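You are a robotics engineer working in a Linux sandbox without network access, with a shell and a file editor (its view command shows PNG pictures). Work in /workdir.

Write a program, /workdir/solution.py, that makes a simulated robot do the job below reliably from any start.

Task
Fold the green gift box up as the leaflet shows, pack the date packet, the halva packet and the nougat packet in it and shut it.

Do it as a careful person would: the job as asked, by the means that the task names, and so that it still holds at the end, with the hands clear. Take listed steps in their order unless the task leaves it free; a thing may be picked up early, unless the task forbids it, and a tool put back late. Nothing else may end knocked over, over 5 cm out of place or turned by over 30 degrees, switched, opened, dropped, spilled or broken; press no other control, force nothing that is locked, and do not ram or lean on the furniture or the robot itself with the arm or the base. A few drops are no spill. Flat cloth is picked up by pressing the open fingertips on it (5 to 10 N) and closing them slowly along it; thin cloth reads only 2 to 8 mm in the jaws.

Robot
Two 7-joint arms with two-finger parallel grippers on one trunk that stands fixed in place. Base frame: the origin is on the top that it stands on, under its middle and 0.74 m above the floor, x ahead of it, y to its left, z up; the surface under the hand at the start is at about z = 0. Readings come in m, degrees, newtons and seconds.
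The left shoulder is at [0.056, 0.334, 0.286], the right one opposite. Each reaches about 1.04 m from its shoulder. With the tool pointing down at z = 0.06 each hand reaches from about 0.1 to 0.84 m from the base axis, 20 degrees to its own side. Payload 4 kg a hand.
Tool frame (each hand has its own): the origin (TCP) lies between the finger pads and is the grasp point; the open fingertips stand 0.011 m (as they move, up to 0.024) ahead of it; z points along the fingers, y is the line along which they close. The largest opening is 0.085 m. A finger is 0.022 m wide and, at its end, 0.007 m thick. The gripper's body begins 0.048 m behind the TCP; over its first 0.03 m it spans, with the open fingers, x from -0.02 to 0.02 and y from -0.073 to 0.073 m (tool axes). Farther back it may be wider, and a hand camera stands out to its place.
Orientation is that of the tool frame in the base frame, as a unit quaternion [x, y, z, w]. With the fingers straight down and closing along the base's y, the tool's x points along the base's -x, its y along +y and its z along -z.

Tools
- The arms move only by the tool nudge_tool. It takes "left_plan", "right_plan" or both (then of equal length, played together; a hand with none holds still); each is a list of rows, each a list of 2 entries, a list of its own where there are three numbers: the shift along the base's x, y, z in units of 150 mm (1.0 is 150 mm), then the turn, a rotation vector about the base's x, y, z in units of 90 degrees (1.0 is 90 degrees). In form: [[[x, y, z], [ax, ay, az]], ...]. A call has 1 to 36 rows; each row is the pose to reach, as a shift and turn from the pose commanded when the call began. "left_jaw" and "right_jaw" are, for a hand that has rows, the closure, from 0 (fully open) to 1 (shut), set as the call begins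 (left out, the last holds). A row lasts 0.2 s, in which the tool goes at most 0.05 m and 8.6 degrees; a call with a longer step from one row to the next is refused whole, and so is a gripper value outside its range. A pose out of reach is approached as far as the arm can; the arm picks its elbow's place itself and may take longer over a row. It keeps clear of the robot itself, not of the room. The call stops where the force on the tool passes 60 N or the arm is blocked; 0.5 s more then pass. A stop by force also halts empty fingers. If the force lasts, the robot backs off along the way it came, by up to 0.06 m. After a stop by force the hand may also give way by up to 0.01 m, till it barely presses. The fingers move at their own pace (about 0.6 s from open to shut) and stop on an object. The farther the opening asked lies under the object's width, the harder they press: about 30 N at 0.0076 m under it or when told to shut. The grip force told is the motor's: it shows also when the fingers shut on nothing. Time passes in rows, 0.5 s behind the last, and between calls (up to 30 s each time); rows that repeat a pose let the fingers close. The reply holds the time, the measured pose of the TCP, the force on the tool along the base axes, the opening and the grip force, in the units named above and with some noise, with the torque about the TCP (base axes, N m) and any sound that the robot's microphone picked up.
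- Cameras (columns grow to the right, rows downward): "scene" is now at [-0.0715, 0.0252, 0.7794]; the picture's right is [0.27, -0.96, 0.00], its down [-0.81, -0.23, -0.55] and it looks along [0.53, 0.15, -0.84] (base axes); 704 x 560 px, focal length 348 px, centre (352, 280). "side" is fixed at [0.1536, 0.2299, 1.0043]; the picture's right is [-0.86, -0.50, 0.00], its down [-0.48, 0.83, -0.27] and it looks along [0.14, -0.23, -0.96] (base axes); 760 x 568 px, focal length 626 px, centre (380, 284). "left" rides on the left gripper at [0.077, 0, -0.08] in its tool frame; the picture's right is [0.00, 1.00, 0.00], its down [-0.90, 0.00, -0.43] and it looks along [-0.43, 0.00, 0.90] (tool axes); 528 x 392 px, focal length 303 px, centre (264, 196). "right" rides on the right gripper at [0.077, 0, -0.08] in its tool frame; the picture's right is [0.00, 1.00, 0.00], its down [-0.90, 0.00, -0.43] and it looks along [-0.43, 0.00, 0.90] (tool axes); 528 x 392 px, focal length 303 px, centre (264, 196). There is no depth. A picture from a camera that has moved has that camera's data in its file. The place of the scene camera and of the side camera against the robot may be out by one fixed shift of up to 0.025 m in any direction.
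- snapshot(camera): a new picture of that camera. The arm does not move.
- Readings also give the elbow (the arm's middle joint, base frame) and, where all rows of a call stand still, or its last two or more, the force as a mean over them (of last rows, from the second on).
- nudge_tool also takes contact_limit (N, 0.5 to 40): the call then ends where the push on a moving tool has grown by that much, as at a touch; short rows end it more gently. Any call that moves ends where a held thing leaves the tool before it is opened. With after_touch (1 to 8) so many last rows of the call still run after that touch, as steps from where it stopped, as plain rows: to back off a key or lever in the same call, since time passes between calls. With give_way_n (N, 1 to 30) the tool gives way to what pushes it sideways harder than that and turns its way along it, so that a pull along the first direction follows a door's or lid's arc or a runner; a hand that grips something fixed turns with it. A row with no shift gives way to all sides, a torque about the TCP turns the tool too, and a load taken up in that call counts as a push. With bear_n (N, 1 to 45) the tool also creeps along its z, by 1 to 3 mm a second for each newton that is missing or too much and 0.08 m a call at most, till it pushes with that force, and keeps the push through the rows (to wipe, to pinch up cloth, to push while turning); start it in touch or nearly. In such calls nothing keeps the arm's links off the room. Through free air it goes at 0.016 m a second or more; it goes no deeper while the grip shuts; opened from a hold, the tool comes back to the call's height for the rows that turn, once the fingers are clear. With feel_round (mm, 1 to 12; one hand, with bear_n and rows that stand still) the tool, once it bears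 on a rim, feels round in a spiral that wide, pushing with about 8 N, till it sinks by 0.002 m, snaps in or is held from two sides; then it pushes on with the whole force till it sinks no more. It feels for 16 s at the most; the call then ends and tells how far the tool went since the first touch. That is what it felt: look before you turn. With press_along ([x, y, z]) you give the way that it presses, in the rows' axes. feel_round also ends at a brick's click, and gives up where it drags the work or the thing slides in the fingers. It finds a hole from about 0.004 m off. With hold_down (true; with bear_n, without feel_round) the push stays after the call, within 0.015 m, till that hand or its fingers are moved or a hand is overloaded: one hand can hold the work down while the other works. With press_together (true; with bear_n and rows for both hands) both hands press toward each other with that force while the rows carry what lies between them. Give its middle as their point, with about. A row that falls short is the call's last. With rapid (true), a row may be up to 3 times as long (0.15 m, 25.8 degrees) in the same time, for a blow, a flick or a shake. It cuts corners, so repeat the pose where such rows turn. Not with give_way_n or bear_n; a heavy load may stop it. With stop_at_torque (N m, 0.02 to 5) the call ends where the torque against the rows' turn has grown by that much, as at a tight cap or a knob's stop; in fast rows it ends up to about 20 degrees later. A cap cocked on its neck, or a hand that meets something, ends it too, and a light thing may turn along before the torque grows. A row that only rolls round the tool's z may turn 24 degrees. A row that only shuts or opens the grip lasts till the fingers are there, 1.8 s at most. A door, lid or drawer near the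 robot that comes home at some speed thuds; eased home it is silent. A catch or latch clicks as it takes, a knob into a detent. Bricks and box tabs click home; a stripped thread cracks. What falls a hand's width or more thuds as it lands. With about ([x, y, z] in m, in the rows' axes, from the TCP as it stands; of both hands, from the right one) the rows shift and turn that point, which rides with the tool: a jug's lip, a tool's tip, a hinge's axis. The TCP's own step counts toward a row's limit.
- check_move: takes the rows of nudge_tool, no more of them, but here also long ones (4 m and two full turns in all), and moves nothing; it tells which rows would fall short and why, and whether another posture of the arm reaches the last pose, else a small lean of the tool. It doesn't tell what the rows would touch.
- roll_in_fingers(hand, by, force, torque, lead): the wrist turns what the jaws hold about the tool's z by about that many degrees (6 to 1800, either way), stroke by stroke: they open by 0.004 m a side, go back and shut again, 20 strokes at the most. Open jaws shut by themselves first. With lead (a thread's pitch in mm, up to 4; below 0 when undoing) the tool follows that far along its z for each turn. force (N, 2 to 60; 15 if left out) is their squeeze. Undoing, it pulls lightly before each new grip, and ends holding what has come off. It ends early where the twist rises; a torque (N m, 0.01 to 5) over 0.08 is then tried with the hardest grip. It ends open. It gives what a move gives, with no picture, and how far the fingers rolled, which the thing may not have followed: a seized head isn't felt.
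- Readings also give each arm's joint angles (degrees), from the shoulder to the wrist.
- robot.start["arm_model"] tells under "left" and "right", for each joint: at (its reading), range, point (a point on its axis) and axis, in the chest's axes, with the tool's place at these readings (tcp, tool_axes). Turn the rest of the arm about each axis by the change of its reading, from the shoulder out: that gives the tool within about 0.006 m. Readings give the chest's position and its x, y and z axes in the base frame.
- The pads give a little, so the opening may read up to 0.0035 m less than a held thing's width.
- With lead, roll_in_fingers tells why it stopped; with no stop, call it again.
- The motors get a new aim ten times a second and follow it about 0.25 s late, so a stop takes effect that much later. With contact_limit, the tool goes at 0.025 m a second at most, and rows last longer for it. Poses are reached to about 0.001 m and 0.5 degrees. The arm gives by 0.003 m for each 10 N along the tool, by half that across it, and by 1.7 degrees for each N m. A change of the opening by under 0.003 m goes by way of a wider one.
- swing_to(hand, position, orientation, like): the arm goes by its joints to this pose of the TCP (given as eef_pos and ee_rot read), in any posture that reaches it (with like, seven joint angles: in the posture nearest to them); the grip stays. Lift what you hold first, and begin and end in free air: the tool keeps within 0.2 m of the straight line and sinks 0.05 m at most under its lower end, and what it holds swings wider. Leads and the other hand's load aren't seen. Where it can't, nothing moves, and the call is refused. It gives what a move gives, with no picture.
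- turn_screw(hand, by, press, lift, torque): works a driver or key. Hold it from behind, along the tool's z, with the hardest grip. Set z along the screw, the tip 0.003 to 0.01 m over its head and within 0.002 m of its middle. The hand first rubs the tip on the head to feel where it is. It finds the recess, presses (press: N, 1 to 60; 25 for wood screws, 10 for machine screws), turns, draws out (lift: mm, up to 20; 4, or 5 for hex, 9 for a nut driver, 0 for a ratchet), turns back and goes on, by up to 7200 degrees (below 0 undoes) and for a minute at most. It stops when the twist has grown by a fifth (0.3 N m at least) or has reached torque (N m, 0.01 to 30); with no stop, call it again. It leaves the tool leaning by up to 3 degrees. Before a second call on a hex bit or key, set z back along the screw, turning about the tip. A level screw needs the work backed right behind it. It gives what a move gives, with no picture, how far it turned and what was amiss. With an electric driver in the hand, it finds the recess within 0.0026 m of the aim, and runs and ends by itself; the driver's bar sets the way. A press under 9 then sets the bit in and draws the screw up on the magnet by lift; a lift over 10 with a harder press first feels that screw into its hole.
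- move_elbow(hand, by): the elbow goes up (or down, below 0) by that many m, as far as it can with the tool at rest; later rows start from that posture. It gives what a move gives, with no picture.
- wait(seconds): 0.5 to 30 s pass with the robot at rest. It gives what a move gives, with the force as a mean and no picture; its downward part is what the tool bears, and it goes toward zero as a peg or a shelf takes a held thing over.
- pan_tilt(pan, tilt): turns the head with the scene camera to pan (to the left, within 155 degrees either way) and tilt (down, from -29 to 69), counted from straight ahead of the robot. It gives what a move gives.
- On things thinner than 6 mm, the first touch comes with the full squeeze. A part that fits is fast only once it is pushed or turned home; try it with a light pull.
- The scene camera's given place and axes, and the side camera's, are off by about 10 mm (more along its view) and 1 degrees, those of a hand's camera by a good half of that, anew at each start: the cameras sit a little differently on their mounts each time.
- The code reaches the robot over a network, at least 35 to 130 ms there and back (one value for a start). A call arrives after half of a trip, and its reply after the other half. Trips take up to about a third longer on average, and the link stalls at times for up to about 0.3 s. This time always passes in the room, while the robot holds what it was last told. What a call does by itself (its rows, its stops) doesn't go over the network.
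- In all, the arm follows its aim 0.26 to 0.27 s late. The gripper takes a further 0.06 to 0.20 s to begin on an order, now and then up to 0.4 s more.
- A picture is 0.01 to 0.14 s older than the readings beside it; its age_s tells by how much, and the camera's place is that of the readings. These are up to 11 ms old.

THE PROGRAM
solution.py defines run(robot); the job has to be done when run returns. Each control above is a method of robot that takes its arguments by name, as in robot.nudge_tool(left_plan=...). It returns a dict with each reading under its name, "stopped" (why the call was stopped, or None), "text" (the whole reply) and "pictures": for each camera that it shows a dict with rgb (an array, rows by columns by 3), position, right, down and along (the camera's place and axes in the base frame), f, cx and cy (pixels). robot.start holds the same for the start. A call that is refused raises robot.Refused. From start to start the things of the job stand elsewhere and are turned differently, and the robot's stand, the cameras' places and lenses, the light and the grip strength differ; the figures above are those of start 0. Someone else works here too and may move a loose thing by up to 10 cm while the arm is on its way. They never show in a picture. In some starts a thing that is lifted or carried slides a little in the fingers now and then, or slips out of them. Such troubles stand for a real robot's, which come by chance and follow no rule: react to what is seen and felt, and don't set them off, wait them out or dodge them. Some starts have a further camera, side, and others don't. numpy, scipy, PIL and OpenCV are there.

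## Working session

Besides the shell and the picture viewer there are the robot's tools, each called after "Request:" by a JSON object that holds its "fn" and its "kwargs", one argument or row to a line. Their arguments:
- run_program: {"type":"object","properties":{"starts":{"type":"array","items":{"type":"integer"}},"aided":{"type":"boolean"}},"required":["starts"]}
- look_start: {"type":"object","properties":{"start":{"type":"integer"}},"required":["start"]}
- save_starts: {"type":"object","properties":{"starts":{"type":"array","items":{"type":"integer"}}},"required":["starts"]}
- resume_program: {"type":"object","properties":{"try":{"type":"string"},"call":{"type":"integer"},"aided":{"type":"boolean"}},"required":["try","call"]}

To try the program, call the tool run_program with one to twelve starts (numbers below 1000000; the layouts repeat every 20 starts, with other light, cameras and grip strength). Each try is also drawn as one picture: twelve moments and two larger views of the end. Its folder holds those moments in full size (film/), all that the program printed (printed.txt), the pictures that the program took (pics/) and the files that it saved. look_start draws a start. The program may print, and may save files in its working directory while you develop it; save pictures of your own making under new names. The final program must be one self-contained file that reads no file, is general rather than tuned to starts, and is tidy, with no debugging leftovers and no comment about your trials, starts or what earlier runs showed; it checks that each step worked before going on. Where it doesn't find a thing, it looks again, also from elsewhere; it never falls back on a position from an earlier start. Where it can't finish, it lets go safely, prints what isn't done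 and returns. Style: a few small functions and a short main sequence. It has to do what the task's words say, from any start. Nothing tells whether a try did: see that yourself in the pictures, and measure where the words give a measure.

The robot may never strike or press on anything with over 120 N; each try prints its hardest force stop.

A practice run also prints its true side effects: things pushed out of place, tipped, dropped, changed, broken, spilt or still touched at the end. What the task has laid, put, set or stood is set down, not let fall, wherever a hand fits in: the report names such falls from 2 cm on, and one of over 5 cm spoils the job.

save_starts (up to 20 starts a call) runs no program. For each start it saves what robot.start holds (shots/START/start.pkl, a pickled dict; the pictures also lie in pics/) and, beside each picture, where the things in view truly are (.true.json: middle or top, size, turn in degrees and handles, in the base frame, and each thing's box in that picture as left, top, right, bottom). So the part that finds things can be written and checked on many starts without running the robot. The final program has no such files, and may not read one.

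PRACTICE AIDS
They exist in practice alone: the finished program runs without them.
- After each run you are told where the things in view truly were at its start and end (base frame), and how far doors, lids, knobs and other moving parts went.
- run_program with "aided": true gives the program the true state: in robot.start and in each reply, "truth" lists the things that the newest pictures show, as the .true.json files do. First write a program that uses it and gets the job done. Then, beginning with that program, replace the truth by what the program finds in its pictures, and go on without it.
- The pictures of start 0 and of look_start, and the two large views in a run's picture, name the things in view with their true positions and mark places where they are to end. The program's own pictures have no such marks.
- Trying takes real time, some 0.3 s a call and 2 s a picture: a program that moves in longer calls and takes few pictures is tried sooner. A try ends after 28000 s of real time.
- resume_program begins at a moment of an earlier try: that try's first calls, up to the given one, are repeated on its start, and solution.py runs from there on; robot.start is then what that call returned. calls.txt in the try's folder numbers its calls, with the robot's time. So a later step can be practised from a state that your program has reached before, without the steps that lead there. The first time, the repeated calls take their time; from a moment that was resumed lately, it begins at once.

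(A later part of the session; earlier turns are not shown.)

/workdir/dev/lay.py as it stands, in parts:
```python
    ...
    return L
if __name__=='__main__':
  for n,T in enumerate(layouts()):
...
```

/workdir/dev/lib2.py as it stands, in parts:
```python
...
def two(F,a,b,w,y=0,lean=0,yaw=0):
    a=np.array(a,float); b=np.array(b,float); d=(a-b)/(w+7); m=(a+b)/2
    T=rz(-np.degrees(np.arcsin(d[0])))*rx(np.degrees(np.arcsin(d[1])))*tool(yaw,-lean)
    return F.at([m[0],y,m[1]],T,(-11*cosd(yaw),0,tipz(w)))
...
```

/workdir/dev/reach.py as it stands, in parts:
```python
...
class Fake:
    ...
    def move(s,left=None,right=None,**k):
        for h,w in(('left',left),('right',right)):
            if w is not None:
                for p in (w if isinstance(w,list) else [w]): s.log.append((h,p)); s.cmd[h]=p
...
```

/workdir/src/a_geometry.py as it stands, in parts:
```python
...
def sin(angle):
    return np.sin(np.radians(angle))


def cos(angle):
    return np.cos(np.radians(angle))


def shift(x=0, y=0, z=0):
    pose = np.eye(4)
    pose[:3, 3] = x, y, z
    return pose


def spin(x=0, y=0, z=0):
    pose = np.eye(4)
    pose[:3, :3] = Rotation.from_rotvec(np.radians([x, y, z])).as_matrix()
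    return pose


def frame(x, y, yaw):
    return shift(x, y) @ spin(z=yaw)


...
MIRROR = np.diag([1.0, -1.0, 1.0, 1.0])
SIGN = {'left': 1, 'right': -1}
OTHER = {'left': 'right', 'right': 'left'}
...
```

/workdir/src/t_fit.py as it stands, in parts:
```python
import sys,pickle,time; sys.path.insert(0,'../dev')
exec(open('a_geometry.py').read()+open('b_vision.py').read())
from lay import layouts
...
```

```bash
cd /workdir/runs; for r in 030 031 032 033 034; do echo "== $r"; cut -c1-170 ${r}_start0/printed.txt | head -70; done | head -190
```

```text
== 030
[0.326 0.045 0.   ] -8.0
173 pinch w9.6 g11.4 | bw=84 fw=87 l=-40 rfe=90 riw=92 row=90 rwt=88 | box [0 0 2] 0 t0 r(0.5,-94.9,22.9) F(0.0,0.1,-0.1)
174 moved |  | box [-1  1  3] 0 t0 l(-86.4,288.9,161.0) F(0.1,0.3,-0.4) r(0.1,-94.8,24.6) F(0.4,0.6,0.8)
180 over | lbe=-30 lfe=150 | box [-2  0  3] 1 t1 l(-28.2,66.3,17.6) F(0.9,0.5,0.2)
186 free | lfe=85 | box [-1  1  3] 1 t1 l(-34.1,131.3,88.6) F(1.0,-0.3,-0.2)
192 over | lbe=159 | box [0 1 3] 0 t1 l(32.0,63.6,16.5) F(-1.0,1.2,-1.0)
198 free | lbe=91 | box [-1  1  3] 0 t1 l(20.7,140.7,89.3) F(0.3,-0.3,-0.2)
   J [-37  53 -74 118  53  41 137] [ 19  41 -36 116  40  37  78]
206 handover w56.6 | liw=2 low=3 lwt=2 | box [-2 -2  3] 0 t1 l(1.0,231.4,-4.0) F(-0.9,5.9,5.3)
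209 80 w56.6 | lfe=88 liw=7 low=74 lwt=8 | box [-1  1  3] 0 t1 l(0.5,128.4,96.7) F(0.5,1.2,0.2)
212 turned w55.9 | liw=4 low=79 lwt=5 | box [-2  0  3] 1 t1 l(0.5,152.0,92.1) F(0.3,0.7,-0.4)
214 75 w56.4 | lfe=90 liw=13 low=90 lwt=58 | box [-1  1  3] 1 t1 l(1.0,86.6,64.9) F(-0.6,2.8,1.4)
215 105 w56.4 | lwt=90 | box [-1  1  3] 1 t1 l(0.3,83.8,41.0) F(0.9,-0.5,2.3)
216 125 w46.9 | liw=28 lwt=93 | box [-1  1  3] 1 t1 l(1.5,76.8,30.1) F(0.1,-0.4,1.1)
218 145 w37.4 | liw=47 lwt=95 | box [-2  2  2] 1 t1 l(0.6,82.5,20.1) F(0.4,-0.8,1.9)
219 160 w28.6 | liw=62 | box [-1  1  3] 0 t0 l(1.0,87.1,12.0) F(-0.2,-2.2,0.5)
220 x15 w23.0 | liw=87 lwt=79 | box [0 1 2] 0 t0 l(1.7,91.7,13.2) F(-0.6,-1.9,4.9)
[]
222 x10 w18.5 | lfe=92 liw=104 lwt=70 | box [0 1 2] 0 t0 l(2.3,94.2,12.6) F(-0.8,-1.2,9.4)
[]
223 x6 w14.5 | lfe=90 liw=110 | box [0 1 2] 0 t0 l(2.4,96.9,9.4) F(-0.3,-2.7,8.5)
[]
225 x5 w13.1 | liw=100 lwt=80 | box [0 1 2] 0 t0 l(2.5,97.5,7.0) F(-0.2,-1.9,8.2)
['heard: click, click']
226 open w25.1 |  | box [-1  1  2] 0 t1 l(1.2,93.8,9.7) F(0.1,0.3,0.4)
227 up w25.1 |  | box [-1  1  2] 0 t1 l(2.7,91.0,97.1) F(-0.1,0.2,0.3)
230 seat | rbe=90 | box [-1  1  2] 0 t1 l(1.9,87.0,61.3) F(-0.3,-0.6,9.5)
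[]
231 seat | liw=86 lwt=95 | box [-1  1  2] 0 t1 l(2.1,86.6,58.7) F(-3.3,0.2,22.5)
[]
232 seated |  | box [-1  1  2] 0 t1 l(0.3,88.3,98.5) F(0.5,-0.4,0.1)
== 031
236 moved | bw=85 fw=87 l=-40 liw=85 lwt=94 rfe=90 riw=92 row=90 rwt=88 | box [0 1 3] 0 t0 l(60.8,148.8,218.2) F(0.1,0.2,-0.6) r(0.3,-94.7,24.8) F(-0.3,0.8,-0.3)
OFF left 61 ['left hand out of reach, approached as far as the arm can: row 17 (row 17: joint 6 at its end (1 is at the shoulder); short by 0.012 m and 5.0 degrees)', "le
== 032
236 moved | bw=85 fw=87 l=-40 liw=85 lwt=94 rfe=90 riw=92 row=90 rwt=88 | box [0 1 3] 0 t0 l(60.9,149.1,217.8) F(0.0,0.4,-0.8) r(0.4,-94.4,24.4) F(-0.2,0.4,-0.1)
240 around w61.1 | l=-13 | box [0 0 3] 0 t0 l(76.7,28.3,194.3) F(0.7,-0.2,-0.4)
245 pinched w2.9 | tf=4 | box [0 0 3] 0 t0 l(102.2,28.5,193.6) F(-0.1,0.1,0.2)
249 folded w2.9 | l=-61 tf=114 | box [-1  1  3] 0 t2 l(153.4,27.4,120.2) F(-0.8,-1.9,2.5)
253 back w3.1 | l=-38 tf=54 | box [-1  1  4] 0 t2 l(141.8,28.4,165.2) F(-1.4,-2.5,0.5)
255 free w39.9 | l=-35 | box [-1  0  3] 0 t2 l(134.4,27.4,207.8) F(0.8,0.1,-0.5)
   J [ -6  22 -57 107  30  58  26] [ 28  41 -41 118  45  37  81]
257 behind w43.8 |  | box [-1  0  3] 0 t2 l(188.3,28.9,152.9) F(0.1,0.5,0.4)
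259 swept w43.8 | l=-11 tf=63 | box [-1  0  3] 0 t2 l(103.4,28.6,185.3) F(1.4,-0.4,0.1)
260 105 w43.8 | l=-0 tf=102 | box [-1  0  3] 0 t2 l(70.6,28.8,164.6) F(0.5,-2.0,4.5)
261 120 w35.6 | l=-2 tf=120 | box [0 0 2] 0 t1 l(68.8,29.1,157.6) F(0.2,-0.2,7.1)
262 135 w29.1 | l=-7 tf=135 | box [-1  0  2] 0 t0 l(69.3,29.9,147.5) F(-0.2,-0.4,4.0)
264 150 w21.5 | tf=151 | box [-1  0  2] 0 t1 l(72.2,29.9,140.4) F(0.9,-0.7,3.0)
265 165 w12.3 | tf=165 | box [-1  0  2] 0 t0 l(76.1,29.7,136.2) F(0.4,0.7,3.9)
268 held w12.3 |  | box [-1  0  2] 0 t0 l(75.9,29.9,136.0) F(1.2,-0.0,4.1)
274 free w60.4 | l=-25 tf=79 | box [0 0 3] 0 t0 l(127.4,29.3,198.6) F(0.0,-1.3,0.5)
   J [ -5  37 -56  90  22  78  36] [ 28  41 -41 118  44  38  81]
278 behind w44.6 | low=90 | box [0 0 3] 0 t0 l(151.5,120.6,81.6) F(-0.5,-0.2,-0.4)
280 swept w44.6 | l=-3 llw=13 | box [-4  0  6] 2 t1 l(89.1,109.4,124.2) F(1.1,1.7,-0.4)
282 105 w44.1 | l=-4 llw=16 tf=83 | box [-22  -3   7] 13 t2 l(64.4,77.6,126.7) F(4.4,3.4,-0.5)
283 120 w34.8 | llw=23 | box [-21  -4   6] 11 t2 l(63.9,69.4,126.6) F(4.4,7.4,-0.3)
284 135 w28.4 | llw=36 | box [-18  -5   6] 10 t2 l(67.4,61.6,126.7) F(2.8,7.9,0.2)
285 150 w21.3 | llw=48 | box [-15  -6   5] 8 t2 l(70.8,56.5,125.9) F(2.8,9.9,0.7)
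286 158 w16.1 | llw=56 | box [-13  -6   5] 6 t2 l(73.2,54.0,125.8) F(3.3,11.4,1.6)
290 held w16.1 | llw=58 | box [-13  -6   5] 6 t2 l(73.2,53.9,125.8) F(3.4,10.6,1.5)
295 free w60.7 | l=-16 llw=30 | box [-2  0  4] 0 t2 l(91.0,136.5,132.3) F(0.1,0.1,-0.2)
   J [-72  79 -69 118   8  48  90] [ 28  41 -41 118  45  38  81]
== 033
236 moved | bw=85 fw=87 l=-40 liw=85 rfe=90 riw=92 row=90 rwt=88 | box [0 1 3] 0 t0 l(60.7,149.3,219.6) F(0.2,0.5,-0.7) r(-0.0,-93.9,24.5) F(-0.3,0.4,0.0)
241 around w60.7 | lwt=94 | box [0 1 3] 0 t0 l(106.5,104.9,104.8) F(0.3,0.2,0.1)
242 pinched w3.2 | l=-38 | box [1 1 3] 0 t1 l(108.5,108.9,108.3) F(-0.8,-0.6,0.5)
247 folded w3.2 | l=-48 llw=128 | box [ 0 -1  4] 0 t1 l(106.2,72.0,115.9) F(0.2,3.1,0.1)
249 back w3.2 | l=-40 llw=66 | box [0 1 3] 0 t0 l(96.2,96.1,121.3) F(1.8,1.3,-0.6)
253 free w30.2 | llw=65 | box [0 1 2] 0 t0 l(124.6,160.2,169.4) F(-0.4,-0.5,0.8)
255 behind w42.1 | llw=67 | box [0 1 2] 0 t0 l(119.1,99.1,98.0) F(0.1,-0.6,0.5)
257 105 w42.1 | l=-29 llw=113 | box [1 1 4] 0 t1 l(84.8,75.6,123.4) F(0.0,2.3,-0.8)
258 120 w33.9 | l=-27 llw=127 | box [1 1 5] 0 t1 l(84.7,67.7,124.9) F(0.8,1.9,0.9)
259 135 w26.4 | llw=143 | box [1 1 5] 0 t1 l(86.9,59.9,123.2) F(0.1,2.9,0.3)
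260 150 w19.8 | llw=155 | box [1 1 5] -1 t1 l(91.2,54.0,121.8) F(0.6,2.8,0.4)
261 165 w10.4 | llw=170 | box [1 1 5] -1 t1 l(94.6,50.3,120.6) F(1.4,1.4,-0.2)
262 178 w8.9 | llw=172 | box [2 0 4] -1 t1 l(97.6,48.9,118.0) F(-1.3,3.1,2.2)
271 held w8.9 |  | box [2 0 4] -1 t1 l(97.6,48.9,117.9) F(-0.8,2.5,1.1)
276 free w61.4 | l=-36 llw=103 | box [0 1 3] 0 t0 l(123.6,130.9,170.9) F(-0.3,-0.2,1.2)
284 pinch w9.4 g22.4 | lfe=90 low=90 | box [1 0 2] 0 t0 l(-33.1,94.8,24.2) F(-0.1,1.8,0.2)
OFF right 51 ['right hand out of reach, approached as far as the arm can: row 14 (row 14: joint 6, 7 at its end (1 is at the shoulder); short by 0.001 m and 7.0 degrees)'
== 034
293 around w60.3 | bw=85 fw=87 l=-36 lfe=90 liw=87 llw=103 low=90 lwt=94 row=90 rwt=87 | box [ 1 -2  2] 0 t0 r(107.1,-105.8,107.9) F(0.2,-0.1,0.1)
295 pinched w2.8 |  | box [ 1 -2  2] 0 t0 r(109.4,-111.5,110.5) F(0.1,-0.1,-0.1)
299 folded w2.8 | l=-47 riw=93 rlw=127 | box [-1 -1  3] 0 t1 r(105.1,-73.6,119.0) F(1.8,-3.5,0.1)
302 back w3.1 | l=-39 rlw=65 | box [ 0 -2  2] 0 t0 r(96.2,-97.7,124.9) F(1.8,-1.5,0.2)
305 free w29.8 | rfe=90 | box [ 1 -2  2] 0 t0 r(123.6,-162.8,172.9) F(0.4,-0.7,-0.3)
307 behind w42.0 |  | box [ 1 -2  2] 0 t0 r(118.5,-101.4,99.9) F(-0.5,-0.8,-0.6)
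309 105 w42.0 | l=-27 rlw=112 | box [ 1 -2  3] 0 t1 r(83.9,-77.9,128.7) F(1.0,-0.5,0.7)
310 120 w32.9 | l=-26 rlw=126 | box [ 1 -2  3] 0 t1 r(85.0,-70.8,128.1) F(1.1,-1.4,1.4)
312 135 w27.5 | rlw=139 | box [ 1 -2  4] 0 t1 r(87.4,-63.3,128.3) F(1.0,-2.8,0.6)
313 150 w20.3 | rlw=155 | box [ 1 -2  4] 0 t1 r(90.2,-56.4,126.2) F(0.6,-2.2,-0.3)
315 165 w11.2 | rlw=168 | box [ 1 -2  4] 0 t1 r(93.9,-52.3,123.8) F(0.2,-0.5,-0.7)
316 178 w8.3 | rlw=172 | box [ 2 -2  3] 1 t1 r(97.5,-50.8,121.6) F(0.6,-2.4,-0.3)
324 held w8.3 |  | box [ 2 -2  3] 1 t1 r(97.8,-50.8,121.8) F(0.0,-2.4,0.4)
329 free w62.5 | l=-35 rlw=103 | box [ 0 -2  2] 0 t0 r(121.9,-133.6,173.7) F(0.5,0.4,-0.1)
335 around w60.9 | l=-12 | box [ 0 -3  2] 0 t0 r(75.0,-35.3,198.5) F(-0.5,-0.4,0.3)
340 pinched w3.4 | tf=4 | box [ 0 -2  2] 0 t0 r(102.0,-34.8,197.2) F(0.3,0.4,0.2)
343 folded w3.4 | l=-63 tf=114 | box [ 1 -4  2] 0 t0 r(151.2,-35.3,122.2) F(-2.6,1.7,1.6)
345 back w3.4 | l=-38 tf=53 | box [ 0 -3  2] -1 t0 r(137.5,-36.6,171.7) F(-0.7,2.3,-0.1)
348 free w39.8 | l=-35 | box [ 0 -3  2] 0 t0 r(129.6,-35.0,214.8) F(1.2,0.5,1.1)
350 behind w39.8 |  | box [ 0 -3  2] 0 t0 r(186.2,-36.1,154.8) F(-0.8,-0.5,1.2)
352 112 w39.8 | l=-1 tf=106 | box [ 0 -2  2] 0 t0 r(67.4,-35.4,162.6) F(0.3,0.4,3.6)
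354 102 w41.6 | l=12 tf=111 | box [-3 -3  2] -1 t0 r(29.2,-36.4,152.0) F(3.3,-1.7,4.1)
357 let go w41.0 | l=14 | box [-3 -4  2] -1 t0 r(26.6,-36.0,151.5) F(-0.2,-0.3,2.0)
358 112 w41.0 | l=24 | box [-2 -4  2] 0 t0 r(12.5,-36.1,142.4) F(-0.6,0.4,2.0)
360 120 w41.0 | l=32 tf=109 | box [-1 -4  2] 0 t0 r(3.2,-35.7,134.8) F(1.1,0.6,1.9)
360 128 w41.3 | l=40 | box [ 0 -4  2] 0 t0 r(-5.4,-35.7,125.1) F(-0.1,1.5,2.2)
362 140 w41.3 | l=54 tf=103 | box [ 4 -4  2] 0 t0 r(-15.7,-36.7,108.1) F(0.9,0.2,1.8)
363 152 w41.3 | l=66 tf=97 | box [ 8 -4  2] 0 t0 r(-22.7,-36.2,90.7) F(-1.1,0.1,0.6)
364 158 w40.3 | l=72 tf=95 | box [ 9 -3  2] 0 t0 r(-25.0,-35.3,82.0) F(0.4,1.6,1.7)
365 162 w40.3 | l=76 | box [11 -4  2] 0 t0 r(-25.5,-35.6,75.0) F(1.1,1.0,1.7)
368 170 w71.2 | l=82 tf=93 | box [ 7 -4  2] 0 t0 r(-42.3,-35.7,53.6) F(0.5,0.8,2.0)
369 176 w70.7 | l=88 tf=90 | box [ 6 -4  2] 0 t0 r(-43.6,-35.4,44.7) F(0.6,-0.8,1.6)
370 181 w70.7 | l=92 tf=86 | box [ 7 -5  2] 0 t0 r(-43.9,-35.9,38.1) F(-0.2,0.7,0.9)
376 off w70.7 |  | box [ 7 -5  2] 0 t0 r(-5.8,-35.6,103.8) F(-0.6,-0.6,0.1)
382 end |  | box [ 7 -5  2] 0 t0 l(-46.3,204.5,121.4) F(-0.1,0.0,-0.0) r(-6.0,-35.6,103.7) F(0.1,-0.1,0.1)
```

```bash
cd /workdir/src; cat > d_steps.py <<'E'


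# ---------------------------------------------------------------- the hand's ways, in the box frame

SHUT = 4
HIGH = 245


class Move(NamedTuple):
    """One hand's way: its poses, its opening, the longest step of a row, and a wait or a lasting push at the end."""
    hand: str
    path: list
    opening: float = None
    step: float = 45
    wait: float = 0
    push: float = 0


def mirrored(moves):
    return [move._replace(hand=OTHER[move.hand], path=[MIRROR @ pose @ MIRROR for pose in move.path]) for move in moves]


def tool(yaw=0, lean_x=0, lean_y=0):
    """The hand pointing down, turned by yaw, with its body leaning toward x and y."""
    return spin(-lean_y, lean_x) @ spin(z=yaw) @ spin(y=180)


def finger_length(opening):
    """How far the fingertips stand ahead of the TCP."""
    return np.sqrt(57.5 ** 2 - (opening / 2 - 5.5) ** 2) - 33.1


def at(point, attitude, opening=0, x=0, y=0):
    """The pose that has the spot (x, y) at the level of the fingertips on the point."""
    return shift(*point) @ attitude @ shift(-x, -y, -finger_length(opening))


def over(pose):
    return shift(z=max(0, HIGH - pose[2, 3])) @ pose


def press_floor(point, attitude):
    pose = at((*point, 5), attitude)
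    return [Move('left', [over(pose), shift(z=25) @ pose], SHUT), Move('left', [pose], push=30)], [Move('left', [over(pose)])]


def pinch_wall(x):
    pose = at((x, 94.5, 25), tool())
    grip = [Move('left', [over(pose), pose], 30), Move('left', [pose] * 4, 2), Move('left', [shift(z=-1) @ pose])]
    return grip, [Move('left', [pose] * 2, 26), Move('left', [over(pose)])]


class Crease:
    """Poses for two fingertips side by side at a flat panel's crease. Here x points from the panel across the crease."""

    def __init__(self, origin, length, opening, yaw):
        self.origin, self.length, self.opening, self.yaw = origin, length, opening, yaw

    def tips(self, first, second=None, lean=0):
        """The fingertips' leading edges at these (x, z)."""
        first, second = np.array(first), np.array(first if second is None else second)
        twist, tilt = np.degrees(np.arcsin((first - second) / (self.opening + 7)))
        x, z = (first + second) / 2
        attitude = spin(z=-twist) @ spin(x=tilt) @ tool(self.yaw, -lean)
        return self.origin @ at((x, 0, z), attitude, self.opening, x=-11 * cos(self.yaw))

    @staticmethod
    def face(angle, radius, gap=1.5):
        """A point on the underside of the panel when it is raised by that angle."""
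        return -radius * cos(angle) - gap * sin(angle), 1.5 + radius * sin(angle) - gap * cos(angle)

    def get_under(self, hand, press, rise):
        """One fingertip rubs the edge upward, the other slips under it, then the first follows."""
        near, far, inside = -self.length - 5, -self.length - 14, press - self.length
        start = self.tips((near, 8), (far, 8))
        yield Move(hand, [over(start), start], self.opening)
        low = -0.5
        yield Move(hand, [self.tips(*pair) for pair in (
            ((near, low), (far, low)), ((inside, low), (near, low)), ((inside, rise), (near, low)),
            ((inside, rise), (inside, low)), ((near + 2, rise), (inside + 1, low)),
            ((near + 2, low), (inside + 1, low)), ((inside, low), (inside, low)))], step=8)

    def carry(self, angle, up, press, lean):
        """The panel's edge rests on the fingers' flanks, that far up from their tips."""
        x = -self.length * cos(angle) + up * sin(lean) + press * cos(lean)
        return self.tips((x, self.length * sin(angle) - up * cos(lean) + press * sin(lean) / 2), lean=lean)

    def overfold(self, hand, angle, lean):
        """Holds the wall far over, so that it springs back to upright."""
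        yield Move(hand, [self.tips(self.face(a, 45), lean=lean) for a in (110, 130, 150, angle)], step=15, wait=10)
        back = ((150, 0), (130, 0), (110, 5), (90, 10), (70, 20))
        yield Move(hand, [self.tips(self.face(a, 45), lean=lean + more) for a, more in back], step=30)

    def stride(self, angle, start, end, lean):
        """The fingertips step down the panel one after the other."""
        old, new = ([self.face(angle, radius, gap) for gap in (1.5, 11.5)] for radius in (start, end))
        pairs = (old[0], old[1]), (old[0], new[1]), (old[0], new[0]), (old[1], new[0]), (new[1], new[0]), (new[0], new[0])
        return [self.tips(*pair, lean) for pair in pairs]


def raise_front():
    crease = Crease(frame(-59, 0, 0), 57.5, 85, 0)
    yield from crease.get_under('right', 6, 7)
    rising = ((12, 6, 7, 4), (18, 6, 7, 8), (25, 6, 6, 12), (35, 6, 5, 15), (45, 10, 4, 15), (55, 14, 3, 15))
    upright = [crease.tips(crease.face(angle, 45), lean=20) for angle in (75, 92)]
    yield Move('right', [crease.carry(*stage) for stage in rising] + upright, step=8)
    yield from crease.overfold('right', 161, 20)
    yield Move('right', [crease.tips((-35, 90)), over(crease.tips((-35, 90)))])


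def raise_back():
    """Lifts wall and lid by the far edge. The hand then turns its camera away from the lid and goes down to the wall."""
    origin = frame(59, 0, 180)
    crease = Crease(origin, 223.5, 85, 180)
    yield from crease.get_under('left', 4, 14)
    rising = ((7, 3, 4), (12, 3, 8), (18, 3, 12), (25, 3, 15), (35, 2, 15), (45, 2, 15), (55, 1, 15), (68, 1, 18))
    yield Move('left', [crease.carry(angle, 14, press, lean) for angle, press, lean in rising], step=25)
    x, z = crease.face(75, 198.5)
    yield Move('left', [Crease(origin, 0, 0, 180).tips((x, z), lean=20)], SHUT)
    turning = [origin @ at((x - 10, 0, z + 3), tool(yaw, -20)) for yaw in (240, 300, 360)]
    crease, upright = Crease(origin, 0, 85, 0), crease.face(88, 187.5)
    yield Move('left', turning + [Crease(origin, 0, 0, 0).tips(upright, lean=25)])
    yield Move('left', [crease.tips(upright, lean=25)] * 3, 85)
    down = crease.stride(88, 187.5, 155, 25) + [crease.tips(crease.face(90, 76), lean=25)] + crease.stride(90, 76, 45, 25)
    yield Move('left', down, step=25)
    yield from crease.overfold('left', 183, 25)
    away = at((240, 0, 130), tool(180, 20))
    yield Move('left', [at((139, 0, 40), tool(180, 45)), away, over(away)])


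def fold_ears():
    """The shut fingers sweep each ear far into the box and let it spring back to square."""
    def behind(end, angle, z, lean_x=0, lean_y=0, radius=40):
        gap = 1.5 + 11 * abs(cos(angle)) + 7 * abs(sin(angle))
        point = end * (59 - radius * sin(angle) + gap * cos(angle)), 95 + radius * cos(angle) + gap * sin(angle), z
        return at(point, tool(0, lean_x, lean_y))

    yield Move('left', [over(behind(-1, -50, 100)), behind(-1, -50, 100), behind(-1, -50, 12, -6)], SHUT)
    sweep = ((-25, 12, -8), (0, 12, -8), (25, 15, -8), (50, 22, -6), (75, 30, -3), (95, 35), (115, 30, 4), (135, 24, 6), (156, 18, 8))
    yield Move('left', [behind(-1, *stage) for stage in sweep], step=20, wait=3)
    back = ((135, 16, 8, 3), (115, 14, 4, 10), (95, 13, 0, 15), (65, 13, 0, 10), (55, 90))
    yield Move('left', [behind(-1, *stage) for stage in back], step=30)
    yield Move('left', [at(point, tool(0, 0, 42)) for point in ((20, 185, 80), (112, 175, 50), (112, 130, 20))])
    sweep = ((-25, 20, 0, 42, 47), (0, 18, 0, 42, 46), (25, 18, 0, 38, 44), (50, 23, 0, 30, 42), (75, 30, -3, 18),
             (95, 35, -5, 8), (115, 30, -8, 3), (135, 24, -8), (160, 18, -8))
    yield Move('left', [behind(1, *stage) for stage in sweep], step=20, wait=3)
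    back = ((135, 16, -6), (115, 14, -6, 6), (95, 13, -6, 15), (70, 13, -6, 22))
    away = at((20, 140, 90), tool(0, -10, 20))
    yield Move('left', [behind(1, *stage) for stage in back] + [away, over(at((10, 150, 90), tool(0, 0, 10)))], step=30)


def fold_side():
    """Raises the outer wall, rolls the inner wall over the ears with one finger and squeezes it home."""
    crease = Crease(frame(0, 98, -90), 123, 56, 180)

    def finger(point, lean, opening=56, edge=1, turn=90):
        x = point[0] - edge * (11 * cos(turn) + 3.5 * sin(turn))
        return crease.origin @ at((x, 31.5 * cos(turn), point[1]), tool(180 - turn, -lean), opening, y=-opening / 2 - 3.5)

    def rolled(angle, radius):
        return (1 + 7 * sin(angle / 2) + radius * sin(angle) - 1.5 * cos(angle),
                59.5 + 7 * cos(angle / 2) + radius * cos(angle) + 1.5 * sin(angle))

    yield from crease.get_under('left', 5, 10)
    rising = ((8, 5, 4), (14, 5, 8), (22, 5, 12), (35, 4, 15), (50, 3, 15), (65, 2, 15))
    upright = crease.face(80, 106)
    yield Move('left', [crease.carry(angle, 10, press, lean) for angle, press, lean in rising] + [crease.tips(upright, lean=15)], step=20)
    yield Move('left', [finger(upright, 15, turn=turn) for turn in (30, 60, 90)])
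    yield Move('left', [finger(rolled(angle, 42), 15) for angle in (0, 25, 50, 75, 90, 105)], step=15)
    for angle, radius, lean in ((125, 44, 10), (145, 46, 6), (160, 49, 2)):
        opening = (rolled(angle, radius)[0] + 1.5) / cos(lean)
        yield Move('left', [finger(rolled(angle, radius), lean, opening, -1)] * 2, opening, step=10)
    for x, z, opening in ((15, 12, 19), (10, 10, 15), (6, 7, 12), (5, 4, 11)):
        yield Move('left', [finger((x, z), -6, opening, -1)] * 3, opening, step=10)
    yield Move('left', [at((0, 93, 12), tool())] * 3 + [at((0, 93, 90), tool())], 25)
    yield Move('left', [at((0, 87, 90), tool()), at((0, 87, 66), tool())], SHUT)
    yield Move('left', [at((0, 87, z), tool()) for z in (59, 59, 59, 50, 50, 50)], step=5)
    yield Move('left', [over(at((0, 87, 100), tool()))])


LEFT = np.array([0, 1.0, 0])
HINGE = np.array([64, 0, 59.3])


def lid_axes(elevation):
    """The way from the lid's hinge to its flap, and the way its inner face looks."""
    return np.array([cos(elevation), 0, sin(elevation)]), np.array([-sin(elevation), 0, cos(elevation)])


def jaws(point, body, closing, camera, opening=0, side=0):
    """The hand with its body, its line of closing and its camera in these directions from the point.

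    With side 1 or -1, the point is the tip of that finger instead of the middle between the two.
    """
    x = np.cross(closing, body)
    x *= np.sign(x @ camera) / np.linalg.norm(x)
    attitude = np.eye(4)
    attitude[:3, :3] = np.c_[x, np.cross(x, body), -body]
    return at(point, attitude, opening, y=side * np.sign(attitude[:3, 1] @ closing) * opening / 2)


def fold_wing():
    """Rolls the wing over in the jaws, then squeezes it against the lid."""
    def pinched(elevation, angle, opening=0, out=0):
        along, inward = lid_axes(elevation)
        wing = cos(angle) * LEFT + sin(angle) * inward
        body = cos(40) * wing + sin(40) * along
        point = HINGE + 66 * along + 87 * LEFT + 24 * wing + out * body
        return jaws(point, body, cos(angle) * inward - sin(angle) * LEFT, along, opening)

    def astride(elevation, angle, radius, opening, out=0, side=1):
        along, inward = lid_axes(elevation)
        body = cos(40) * LEFT + sin(40) * along
        point = HINGE + 68 * along + (87 + radius * cos(angle) + 1.5 * sin(angle)) * LEFT + out * body
        point += (radius * sin(angle) - 1.5 * cos(angle) - 7 * (angle < 85)) * inward
        return jaws(point, body, inward, along, opening, side)

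    yield Move('left', [at((80, 180, 230), tool(90)), pinched(48, 0, 60, 70), pinched(48, 0, 60)], 60)
    yield Move('left', [pinched(48, 0)] * 4, 0)
    yield Move('left', [pinched(48 - 10 * k, 128 * k) for k in np.linspace(0, 1, 10)] +
               [pinched(38 + 8 * k, 128 - 62 * k) for k in np.linspace(0, 1, 5)])
    yield Move('left', [pinched(46, 66)] * 3 + [pinched(46, 66, 0, 55), pinched(42, 30, 0, 80)], 30)
    yield Move('left', [astride(34, 66, 34, 42, 50), astride(34, 66, 34, 42)], 42)
    sweep = ((46, 66, 34), (54, 70, 35), (60, 78, 38), (60, 90, 38), (60, 105, 38))
    yield Move('left', [astride(*stage, 42) for stage in sweep], step=20)
    for angle in (120, 135, 150, 160):
        opening = 38 * sin(angle) - 1.5 * cos(angle) - 0.5
        yield Move('left', [astride(60, angle, 38, opening)] * 2, opening, step=10, wait=8 * (angle == 160))
    for opening in (30, 62):
        yield Move('left', [astride(60, 180, 38, opening, 0, -1)] * 2, opening, step=8)
    away = [astride(elevation, 180, 20, 62, out, -1) for elevation, out in ((60, 0), (48, 0), (48, 90))]
    yield Move('left', away + [at((80, 200, 230), tool(90))], step=20)


def fold_flap():
    """Rolls the flap over in the jaws."""
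    body, closing = lid_axes(78)

    def pinched(elevation, angle, radius=26):
        flap, inward = lid_axes(elevation + angle)
        return jaws(HINGE + 114.5 * lid_axes(elevation)[0] + radius * flap - 35 * LEFT, flap, inward, LEFT)

    def around(elevation, gap=0, out=0):
        return jaws(HINGE + 165 * lid_axes(elevation)[0] + (out - 24) * body - gap * closing - 35 * LEFT, body, closing, LEFT, 60, -1)

    yield Move('right', [around(48, 12, 70), around(48, 12), around(55), around(65), around(74)], 60)
    for opening, gap in ((40, 1.5), (20, 1.5), (0, 0)):
        point = HINGE + 114.5 * lid_axes(74)[0] + 26 * body - gap * closing - 35 * LEFT
        yield Move('right', [jaws(point, body, closing, LEFT, opening, -1)] * 2, opening, step=5)
    yield Move('right', [pinched(74, 4)] + [pinched(74 - 52 * k, 4 + 111 * k) for k in np.linspace(0, 1, 9)] +
               [pinched(22 + 26 * k, 115 - 63 * k) for k in np.linspace(0, 1, 5)])
    yield Move('right', [pinched(48, 52)] * 3 + [pinched(48, 52, 80)], 40)


def astride_flap(elevation, tilt, opening=37, inset=None):
    """One finger on the lid and one on the flap, which it keeps bent inward."""
    along, inward = lid_axes(elevation)
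    inset = inset or opening * sin(tilt) - (opening * cos(tilt) - 2) * cos(117) / sin(117) - 1.5
    return jaws(HINGE + (114.5 - inset) * along - 1.5 * inward - 35 * LEFT, *lid_axes(elevation - tilt), LEFT, opening, -1)


def swing_lid():
    """Catches the flap from above and brings the lid over the box."""
    body, closing = lid_axes(78)

    def on_flap(elevation, angle, radius, out=0):
        flap, inward = lid_axes(elevation + angle)
        point = HINGE + 114.5 * lid_axes(elevation)[0] + radius * flap - 1.5 * inward - 35 * LEFT
        return jaws(point - 7 * (angle < 85) * closing + out * body, body, closing, LEFT, 37, 1)

    yield Move('right', [on_flap(36, 52, 35, 75), on_flap(36, 52, 35)], 37)
    sweep = ((48, 52, 35), (60, 57, 35), (72, 64, 35), (78, 75, 35), (78, 90, 35))
    yield Move('right', [on_flap(*stage) for stage in sweep] + [astride_flap(78 + 2 * tilt, tilt) for tilt in (0, 6, 12)], step=20)


def tuck_lid():
    """Steers the flap in behind the front wall, lets go of it and presses the lid down."""
    sweep = ((112, 17), (120, 21), (128, 25), (140, 31), (152, 36), (158, 38), (162, 38))
    yield Move('right', [astride_flap(*stage) for stage in sweep], step=10)
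    for opening in (55, 70):
        yield Move('right', [astride_flap(162, 38, opening, 34)] * 2, opening, step=5)
    yield Move('right', [astride_flap(elevation, elevation - 120, 70, 34) for elevation in (170, 176, 181)], step=10, wait=3)
    away = [astride_flap(elevation, elevation - 120, 70, 34) for elevation in (170, 150, 125)]
    yield Move('right', away + [over(away[-1])], step=20)
E
cat > t_reach.py <<'E'
exec(open('a_geometry.py').read()+open('d_steps.py').read())
SHOULDER=np.array([58,334,286.])
def unit(v): return v/np.linalg.norm(v,axis=-1,keepdims=True)
def margins(hand,poses):
    if hand=='right': poses=MIRROR@poses@MIRROR
    x,y,z,tcp=np.moveaxis(poses[...,:3,:],-1,0)
    w=tcp-309*z-SHOULDER; d=np.linalg.norm(w,axis=-1,keepdims=True); a=w/d
    out=unit(np.cross([0,0,1],a)); up=np.cross(a,out)
    c=np.clip((d*d+314.3**2-420.8**2)/(2*d*314.3),-1,1); s=np.sqrt(1-c*c)
    M=[]
    for p in (-25,0,25,45):
        f=c*a-s*(cos(p)*up+sin(p)*out)
        j6=np.degrees(np.arccos((f*z).sum(-1))); j7=np.degrees(np.unwrap(np.arctan2((f*y).sum(-1),(f*x).sum(-1))))
        M.append((117-j6,175-abs(j7)))
    M=np.array(M); k=M.min(1).argmax(0)
    m6=np.take_along_axis(M[:,0],k[None],0)[0]; m7=np.take_along_axis(M[:,1],k[None],0)[0]
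    return np.stack([(d[...,0]-245)/5,(715-d[...,0])/5,m6,m7]).min(-1)
HOME={'left':at((350,520,226),tool(135)),'right':at((330,-250,226),tool(-135))}
def ev(moves,boxes):
    R=[]
    for h in SIGN:
        P=[p for m in moves if m.hand==h for p in m.path]
        if P:
            W=boxes[:,None]@np.array(P); W=np.concatenate([np.broadcast_to(HOME[h],(len(boxes),1,4,4)),W],1); R.append(margins(h,W))
    return np.concatenate(R)
fl=press_floor((0,55),tool(270,0,12))[0]
S={'front':press_floor((22,0),tool(180,12))[0]+list(raise_front()),'back':mirrored(press_floor((-28,0),tool())[0])+list(raise_back()),
 'earsL':mirrored(fl)+list(fold_ears()),'earsR':fl+mirrored(fold_ears()),'sideR':fl+mirrored(fold_side()),'sideL':mirrored(pinch_wall(0)[0])+list(fold_side()),
 'wingL':mirrored(pinch_wall(0)[0])+list(fold_wing()),'wingR':pinch_wall(0)[0]+mirrored(fold_wing()),'flap':pinch_wall(-35)[0]+list(fold_flap()),'shut':pinch_wall(-35)[0]+list(swing_lid())+list(tuck_lid())}
xs=np.arange(220,481,20); ys=np.arange(360,-21,-40)
def show(names,yaws=(-30,-15,0,15,30)):
    print(names,'  '.join('yaw %d'%y for y in yaws))
    T=[]
    for yaw in yaws:
        B=np.array([frame(x,y,yaw) for x in xs for y in ys]); m=np.concatenate([ev(S[n],B) for n in names]); T.append((m.min(0).reshape(len(xs),-1),(m.argmin(0)%4).reshape(len(xs),-1)))
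    for i in range(len(xs))[::-1]:
        print(xs[i],' | '.join(''.join(('%d'%min(9,v//2) if v>=0 else 'nf67'[k].replace('6','w').replace('7','r')) for v,k in zip(t[i],kk[i])) for t,kk in T))
if __name__=='__main__':
    print('cols y=',ys)
    for n in (['front','back'],['earsL','earsR','sideR','sideL'],['wingL'],['wingR'],['flap'],['shut']): show(n)
E
python3 t_reach.py
```

```text
cols y= [360 320 280 240 200 160 120  80  40   0]
['front', 'back'] yaw -30  yaw -15  yaw 0  yaw 15  yaw 30
480 rrrrffffff | ffffffffff | ffffffffff | ffffffffff | ffwwwfffff
460 frrrffffff | ffwfffffff | fwwfffffff | fwwwwfffff | ffwwwwwfff
440 ffwrwfffff | fwwwwfffff | fwwwwfffff | fwwwwwwfff | ffwwwwwwwf
420 ffwwwwffff | ffwwwwffff | fwwwwwwfff | ffwwwwwwff | ffff000ffn
400 fffwwwwfff | ffwwwwwfff | fwwwwwwwff | ffwwwwwwwf | fff112110n
380 fffwwwwfff | fffwwwwwff | fffwwwwwwf | fff000ffww | fff23333nn
360 ffffwwwwff | fff0wwwwwf | fff00fwwwf | fff22110ff | ff035552nn
340 ffff0wwwwf | fff10fwwwf | fff211ffww | ff03433210 | ff047762nn
320 ffff20wwwf | fff320fwww | ff033210fw | ff14655431 | ff158962nn
300 ffff31fwww | ff03421fww | ff1454320f | ff15776541 | ff259962nn
280 ffff331www | ff045420fw | ff15765320 | ff25898752 | ff267862nn
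260 ffff3420ww | ff0476420w | ff25886532 | ff25689962 | ff345662nn
240 ffff3641fw | ff0477531f | ff24688753 | ff33568963 | f0123453nn
220 ffff36530w | ff13577530 | ff12468875 | f011357973 | f00013330n
['earsL', 'earsR', 'sideR', 'sideL'] yaw -30  yaw -15  yaw 0  yaw 15  yaw 30
480 rrrrrrrrrr | rrrrrrrrrr | rrrrrrrrrr | rrrrrrrrrr | ffrrrrrrrr
460 rrrrrrrrrr | rrrrrrrrrr | rrrrrrrrrr | rrrrrrrrrr | frrrrrrrrr
440 rrrrrrrrrr | rrrrrrrrrr | rrrrrrrrrr | rfrrrrrrrr | rrrrrrrrrr
420 rrrrrrrrrr | rrrrrrrrrr | rrrrnrrrrr | rrrrrrrrrr | rrrrrrrrrr
400 rrrrrrrrrr | rrrrrrrrrr | rrrrnrrrrr | rrrrrrrrrr | rrrrrnrrrr
380 rrrrrrrrrr | rrrrrrnrrr | rrrrrrrrrr | rrrrrrrrrr | rrnrnnnrrr
360 rrrrrrrrnn | rrrrrrrrrr | rrrrrrrrrr | rrrrrrrnrr | rrnrnnnnnn
340 rrrrrrrnnn | rrrrrrnrrr | rrrrrrrrrr | rrrnnrrnnr | nnnnnnnnnn
320 rrrrrrrnnn | rrrrrrrrrr | rrrrrrrrrr | rnrnnrnnnr | nnnnnnnnnn
300 rrrrrrrnnn | rrrrrrrrnr | rrnnrnnrrr | rnnnnnnnnn | nnnnnnnnnn
280 rrrrrrrnnn | rrrrnnrnnr | rrnnnnrrrn | nnnnnnnnnn | nnnnnnnnnn
260 rrrrrrnnnn | rrrnnrrnrr | rnnnnnrnnn | nnnnnnnnnn | nnnnnnnnnn
240 rrrrrnnnnn | rrnnnnnnnn | rnnnnnnnnn | nnnnnnnnnn | nnnnnnnnnn
220 rrrrnnnnnn | rrnnnnnnnn | rnnnnnnnnn | nrnnnnnnnn | rnrnnnnnnn
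['wingL'] yaw -30  yaw -15  yaw 0  yaw 15  yaw 30
480 ffffffffff | ffffffffff | fwwwwwwwww | wwww013420 | ffff135542
460 ffffffffff | fwwwwwwfff | wwwwwwwwwf | wwww135642 | ffff247754
440 wwwwwfffff | wwwwwwwwwf | wwwwwwwf00 | www1357863 | fff0368975
420 wwwwwwwfff | wwwwwwwwww | wwwwww0122 | www3578975 | fff2479997
400 wwwwwwwwff | wwwwwwwwww | wwwww02344 | ww14799997 | ff03689888
380 wwwwwwwwww | wwwwwwwwww | wwwww24566 | ww26899998 | ff14787666
360 wwwwwwwwww | wwwwwwwwwf | wwww246788 | w037999999 | ff25766544
340 wwwwwwwwww | wwwwwww011 | www0368999 | w158999999 | f036544322
320 wwwwwwwwww | wwwwww1333 | www2589999 | w269877788 | f145332100
300 wwwwwwwwww | wwwww23555 | ww14699999 | w368665666 | f253211nnn
280 wwwwwwwwww | wwww145777 | ww25888998 | 0476544444 | f2420nnnnn
260 wwwwww0011 | www1357996 | w036777787 | 1564322222 | 0330nnnnnn
240 wwwww12333 | ww03579985 | w146655566 | 2543210111 | 031nnnnnnn
220 www0134564 | ww24678874 | w354433455 | 24310nnnnn | 120nnnnnnn
['wingR'] yaw -30  yaw -15  yaw 0  yaw 15  yaw 30
480 ffffffww02 | fffffffwf0 | fffffffffw | ffffffffff | ffffffffff
460 fffffwwf24 | fffffffw02 | ffffffffff | ffffffffff | ffffffffff
440 fffffwf135 | ffffffwf13 | fffffffw00 | ffffffffff | ffffffffff
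420 ffffww0257 | fffffww035 | ffffffwf12 | fffffffffw | ffffffffff
400 ffffwf1468 | fffffwf247 | ffffffw034 | ffffffffww | ffffffffff
380 fffww03666 | ffffww0368 | fffffwf146 | fffffffwww | fffffffffw
360 fffwf24444 | ffffwf2479 | fffffw0368 | ffffffffff | fffffffffw
340 fffw033222 | ffffw03699 | ffffff1479 | fffffw0011 | ffffffffww
320 ffwf121000 | fffww14788 | ffffwf2589 | fffffw1233 | fffffffwww
300 ffwf21nnnn | fffwf25776 | ffffw03579 | ffffff1355 | ffffffwwww
280 ffw00nnnnn | fffw023554 | fffww01368 | ffffwnn247 | ffffffwwww
260 fwf0nnnnnn | ffwwn02432 | fffwnn0247 | ffffnnn036 | fffnnnnf01
240 rwnnnnnnnn | ffwnnn0211 | fffwnnn036 | fffnnnnn25 | fffnnnnn13
220 rwnnnnnnnn | ffwnnnn0nn | ffnnnnnn25 | ffnnnnnn14 | ffnnnnnn04
['flap'] yaw -30  yaw -15  yaw 0  yaw 15  yaw 30
480 fffffff012 | ffffffffff | ffffffffff | ffffffffff | ffffffffff
460 ffffff0134 | ffffffffff | ffffffffff | ffffffffff | ffffffffff
440 ffffff1346 | ffffffff01 | ffffffffff | ffffffffff | ffffffffff
420 fffff13567 | fffffff013 | ffffffffwf | ffffffffff | ffffffffff
400 ffff034689 | fffffff135 | fffffffff1 | ffffffffff | ffffffffff
380 fff0246899 | ffffff1356 | ffffffff12 | ffffffffwf | fffffffffw
360 rrf1368999 | fffff02468 | fffffff024 | fffffffff1 | ffffffffff
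340 rr02578999 | fffff24689 | fffffff246 | ffffffff03 | fffffffff0
320 rr04456899 | ffff124589 | ffffff1357 | ffffffff24 | fffffffff2
300 rr02234689 | fffn002469 | fffffn0257 | fffffff136 | ffffffff13
280 rr00012479 | ffnnnn0257 | fffnnnn136 | ffffnnn036 | ffffffff24
260 rrnnnn1358 | ffnnnnn136 | ffnnnnnn25 | fffnnnnn25 | ffffnnnn25
240 rrnnnnn147 | fnnnnnnn25 | ffnnnnnn14 | ffnnnnnn14 | fffnnnnn14
220 rrnnnnn025 | rnnnnnnn14 | fnnnnnnn03 | ffnnnnnn03 | ffnnnnnn03
['shut'] yaw -30  yaw -15  yaw 0  yaw 15  yaw 30
480 fffffffff0 | ffffffffff | ffffffffff | ffffffffff | ffffffffff
460 ffffffff12 | ffffffffff | ffffffffff | ffffffffff | ffffffffff
440 fffffff123 | ffffffffff | ffffffffff | ffffffffff | ffffffffff
420 ffffff1345 | fffffffff0 | ffffffffff | ffffffffff | ffffffffff
400 fffff13467 | ffffffff12 | ffffffffff | ffffffffff | ffffffffff
380 ffff034679 | fffffff124 | fffffffff0 | ffffffffff | ffffffffff
360 fff0246899 | ffffff0245 | fffffffwf1 | ffffffffff | ffffffffff
340 fff1368999 | fffff02467 | ffffffff13 | ffffffffwf | fffffffffw
320 rr03456899 | fffff13579 | fffffff034 | fffffffff0 | fffffffffn
300 rr02234689 | ffff002469 | ffffff0245 | ffffffff00 | ffffffffwn
280 rr00012479 | fffnnn0257 | ffffnnn135 | ffffffff20 | fffffffffn
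260 rrnnnn1358 | ffnnnnn136 | fffnnnnn25 | ffffnnnn20 | fffffffwnn
240 rrnnnnn147 | fnnnnnnn25 | ffnnnnnn14 | fffnnnnn10 | fffffnnnnn
220 rrnnnnn025 | rnnnnnnn14 | ffnnnnnn03 | ffnnnnnn00 | fffnnnnnnn
```

```bash
cd /workdir/src; cat > /tmp/t.py <<'E'
__name__='x'
exec(open('t_reach.py').read())
np.set_printoptions(precision=0,suppress=True,linewidth=220)
def det(hand,moves,B):
    poses=np.array([HOME[hand]]+[B@p for m in moves if m.hand==hand for p in m.path])
    if hand=='right': poses=MIRROR@poses@MIRROR
    x,y,z,tcp=np.moveaxis(poses[...,:3,:],-1,0)
    w=tcp-309*z-SHOULDER; d=np.linalg.norm(w,axis=-1,keepdims=True); a=w/d
    out=unit(np.cross([0,0,1],a)); up=np.cross(a,out)
    c=np.clip((d*d+314.3**2-420.8**2)/(2*d*314.3),-1,1); s=np.sqrt(1-c*c)
    print(hand,'d',d[:,0])
    for p in (0,45,70):
        f=c*a-s*(cos(p)*up+sin(p)*out)
        j6=np.degrees(np.arccos((f*z).sum(-1))); j7=-np.degrees(np.unwrap(np.arctan2((f*y).sum(-1),(f*x).sum(-1))))
        print(p,'j6',j6); print(p,'j7',j7)
det('left',S['earsL'],frame(370,30,-20))
det('left',S['earsL'],frame(390,120,-10))
det('left',S['earsR'],frame(390,120,-10))
E
python3 /tmp/t.py; grep -h " J " ../runs/0[23]*/printed.txt | sort -u | head -20
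```

```text
left d [441. 407. 340. 279. 273. 288. 304. 335. 370. 395. 420. 429. 434. 435. 408. 382. 373. 391. 478. 554. 538. 520. 504. 481. 450. 410. 396. 382. 391. 405. 401. 388. 384. 396. 385. 486.]
0 j6 [63. 61. 36.  6.  3.  5.  8. 15. 24. 30. 36. 38. 40. 39. 33. 28. 26. 38. 65. 68. 62. 61. 60. 55. 46. 33. 25. 19. 20. 21. 22. 20. 23. 30. 35. 65.]
0 j7 [ 77. 167. 167. 151. 138. 157. 164. 168. 169. 168. 169. 168. 167. 174. 192. 211. 202. 172. 236. 228. 230. 233. 236. 235. 229. 216. 191. 173. 159. 157. 161. 186. 219. 234. 226. 189.]
45 j6 [76. 74. 56. 47. 47. 46. 47. 48. 51. 54. 56. 57. 58. 55. 46. 38. 42. 58. 53. 58. 50. 48. 46. 43. 40. 38. 44. 47. 51. 51. 51. 44. 34. 30. 35. 71.]
45 j7 [ 36. 123. 110.  81.  81.  86.  91. 100. 107. 112. 116. 117. 117. 122. 126. 128. 123. 120. 193. 192. 191. 191. 192. 185. 170. 140. 118. 104. 100. 100. 103. 109. 123. 142. 146. 148.]
70 j6 [91. 89. 77. 72. 72. 71. 71. 72. 74. 75. 77. 77. 77. 75. 66. 59. 64. 79. 60. 64. 57. 55. 54. 53. 54. 58. 66. 70. 74. 74. 74. 67. 57. 51. 55. 84.]
70 j7 [ 19. 105.  95.  77.  79.  84.  88.  93.  98. 101. 104. 104. 104. 108. 112. 113. 110. 106. 168. 172. 168. 167. 167. 160. 145. 123. 107.  97.  94.  94.  96. 101. 111. 124. 126. 131.]
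left d [441. 380. 307. 242. 237. 253. 270. 300. 334. 359. 383. 392. 396. 399. 374. 351. 342. 358. 463. 535. 517. 499. 484. 460. 427. 381. 362. 346. 353. 367. 363. 353. 353. 369. 360. 461.]
0 j6 [63. 61. 33.  1.  3.  1.  3. 11. 19. 26. 32. 34. 35. 35. 29. 26. 23. 35. 65. 68. 62. 60. 59. 54. 45. 31. 22. 15. 15. 16. 18. 16. 21. 30. 35. 64.]
0 j7 [ 77. 171. 171.  94.  12.  56. 167. 173. 173. 171. 171. 170. 170. 178. 198. 219. 210. 176. 240. 232. 235. 237. 240. 240. 234. 223. 199. 179. 161. 159. 164. 195. 230. 242. 232. 193.]
45 j6 [76. 73. 55. 46. 46. 45. 45. 47. 49. 52. 54. 55. 55. 53. 44. 36. 40. 57. 54. 57. 49. 47. 46. 43. 39. 36. 42. 45. 49. 49. 49. 42. 33. 29. 34. 70.]
45 j7 [ 36. 126. 111.  77.  77.  83.  89.  98. 105. 110. 114. 115. 114. 120. 125. 128. 122. 120. 195. 194. 193. 193. 194. 188. 172. 141. 117. 102.  97.  96. 100. 106. 122. 144. 150. 151.]
70 j6 [91. 88. 75. 70. 70. 70. 70. 71. 73. 74. 75. 76. 76. 73. 65. 58. 63. 77. 62. 64. 57. 55. 55. 54. 54. 57. 65. 69. 73. 73. 73. 66. 56. 50. 54. 83.]
70 j7 [ 19. 106.  95.  74.  76.  82.  86.  92.  97.  99. 102. 102. 101. 106. 111. 113. 110. 106. 171. 173. 169. 168. 168. 162. 147. 123. 106.  95.  91.  91.  93.  99. 111. 125. 128. 132.]
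left d [441. 449. 372. 368.]
0 j6 [63. 61. 27. 23.]
0 j7 [ 77. -88. -70. -65.]
45 j6 [76. 66. 41. 38.]
45 j7 [  36. -133. -150. -154.]
70 j6 [91. 80. 62. 61.]
70 j7 [  19. -152. -164. -166.]
   J [ -4  42 -39 132  43  17 115] [  0  31 -56 128  39  26  93]
   J [ -5  37 -56  90  22  78  36] [ 28  41 -41 118  44  38  81]
   J [ -6  22 -57 107  30  58  26] [ 28  41 -41 118  45  37  81]
   J [ -6  42 -41 131  45  20 112] [  0  30 -56 129  39  26  93]
   J [ -6  42 -41 131  45  20 112] [ 41  36 -24 114  24  38  95]
   J [ -6  42 -41 131  45  20 112] [-19  55 -47 129  34  -4 133]
   J [ -6  42 -41 131  45  20 113] [ 40  35 -24 118  25  34  95]
   J [ -6  43 -42 131  45  20 113] [  1  30 -56 128  38  26  94]
   J [ -6  43 -42 131  45  20 113] [ 41  34 -24 121  25  31  94]
   J [ -6  43 -42 131  45  20 113] [ 44  33 -23 123  25  29  91]
   J [ -6  43 -42 131  45  20 113] [ 46  32 -22 124  25  29  89]
   J [ -6  43 -42 131  45  20 113] [ 51  32 -22 125  25  28  85]
   J [ -6  43 -42 131  45  20 113] [-18  56 -46 130  33  -5 135]
   J [-37  53 -74 118  53  41 137] [ 19  41 -36 116  40  37  78]
   J [-72  79 -69 118   8  48  90] [ 28  41 -41 118  45  38  81]
```

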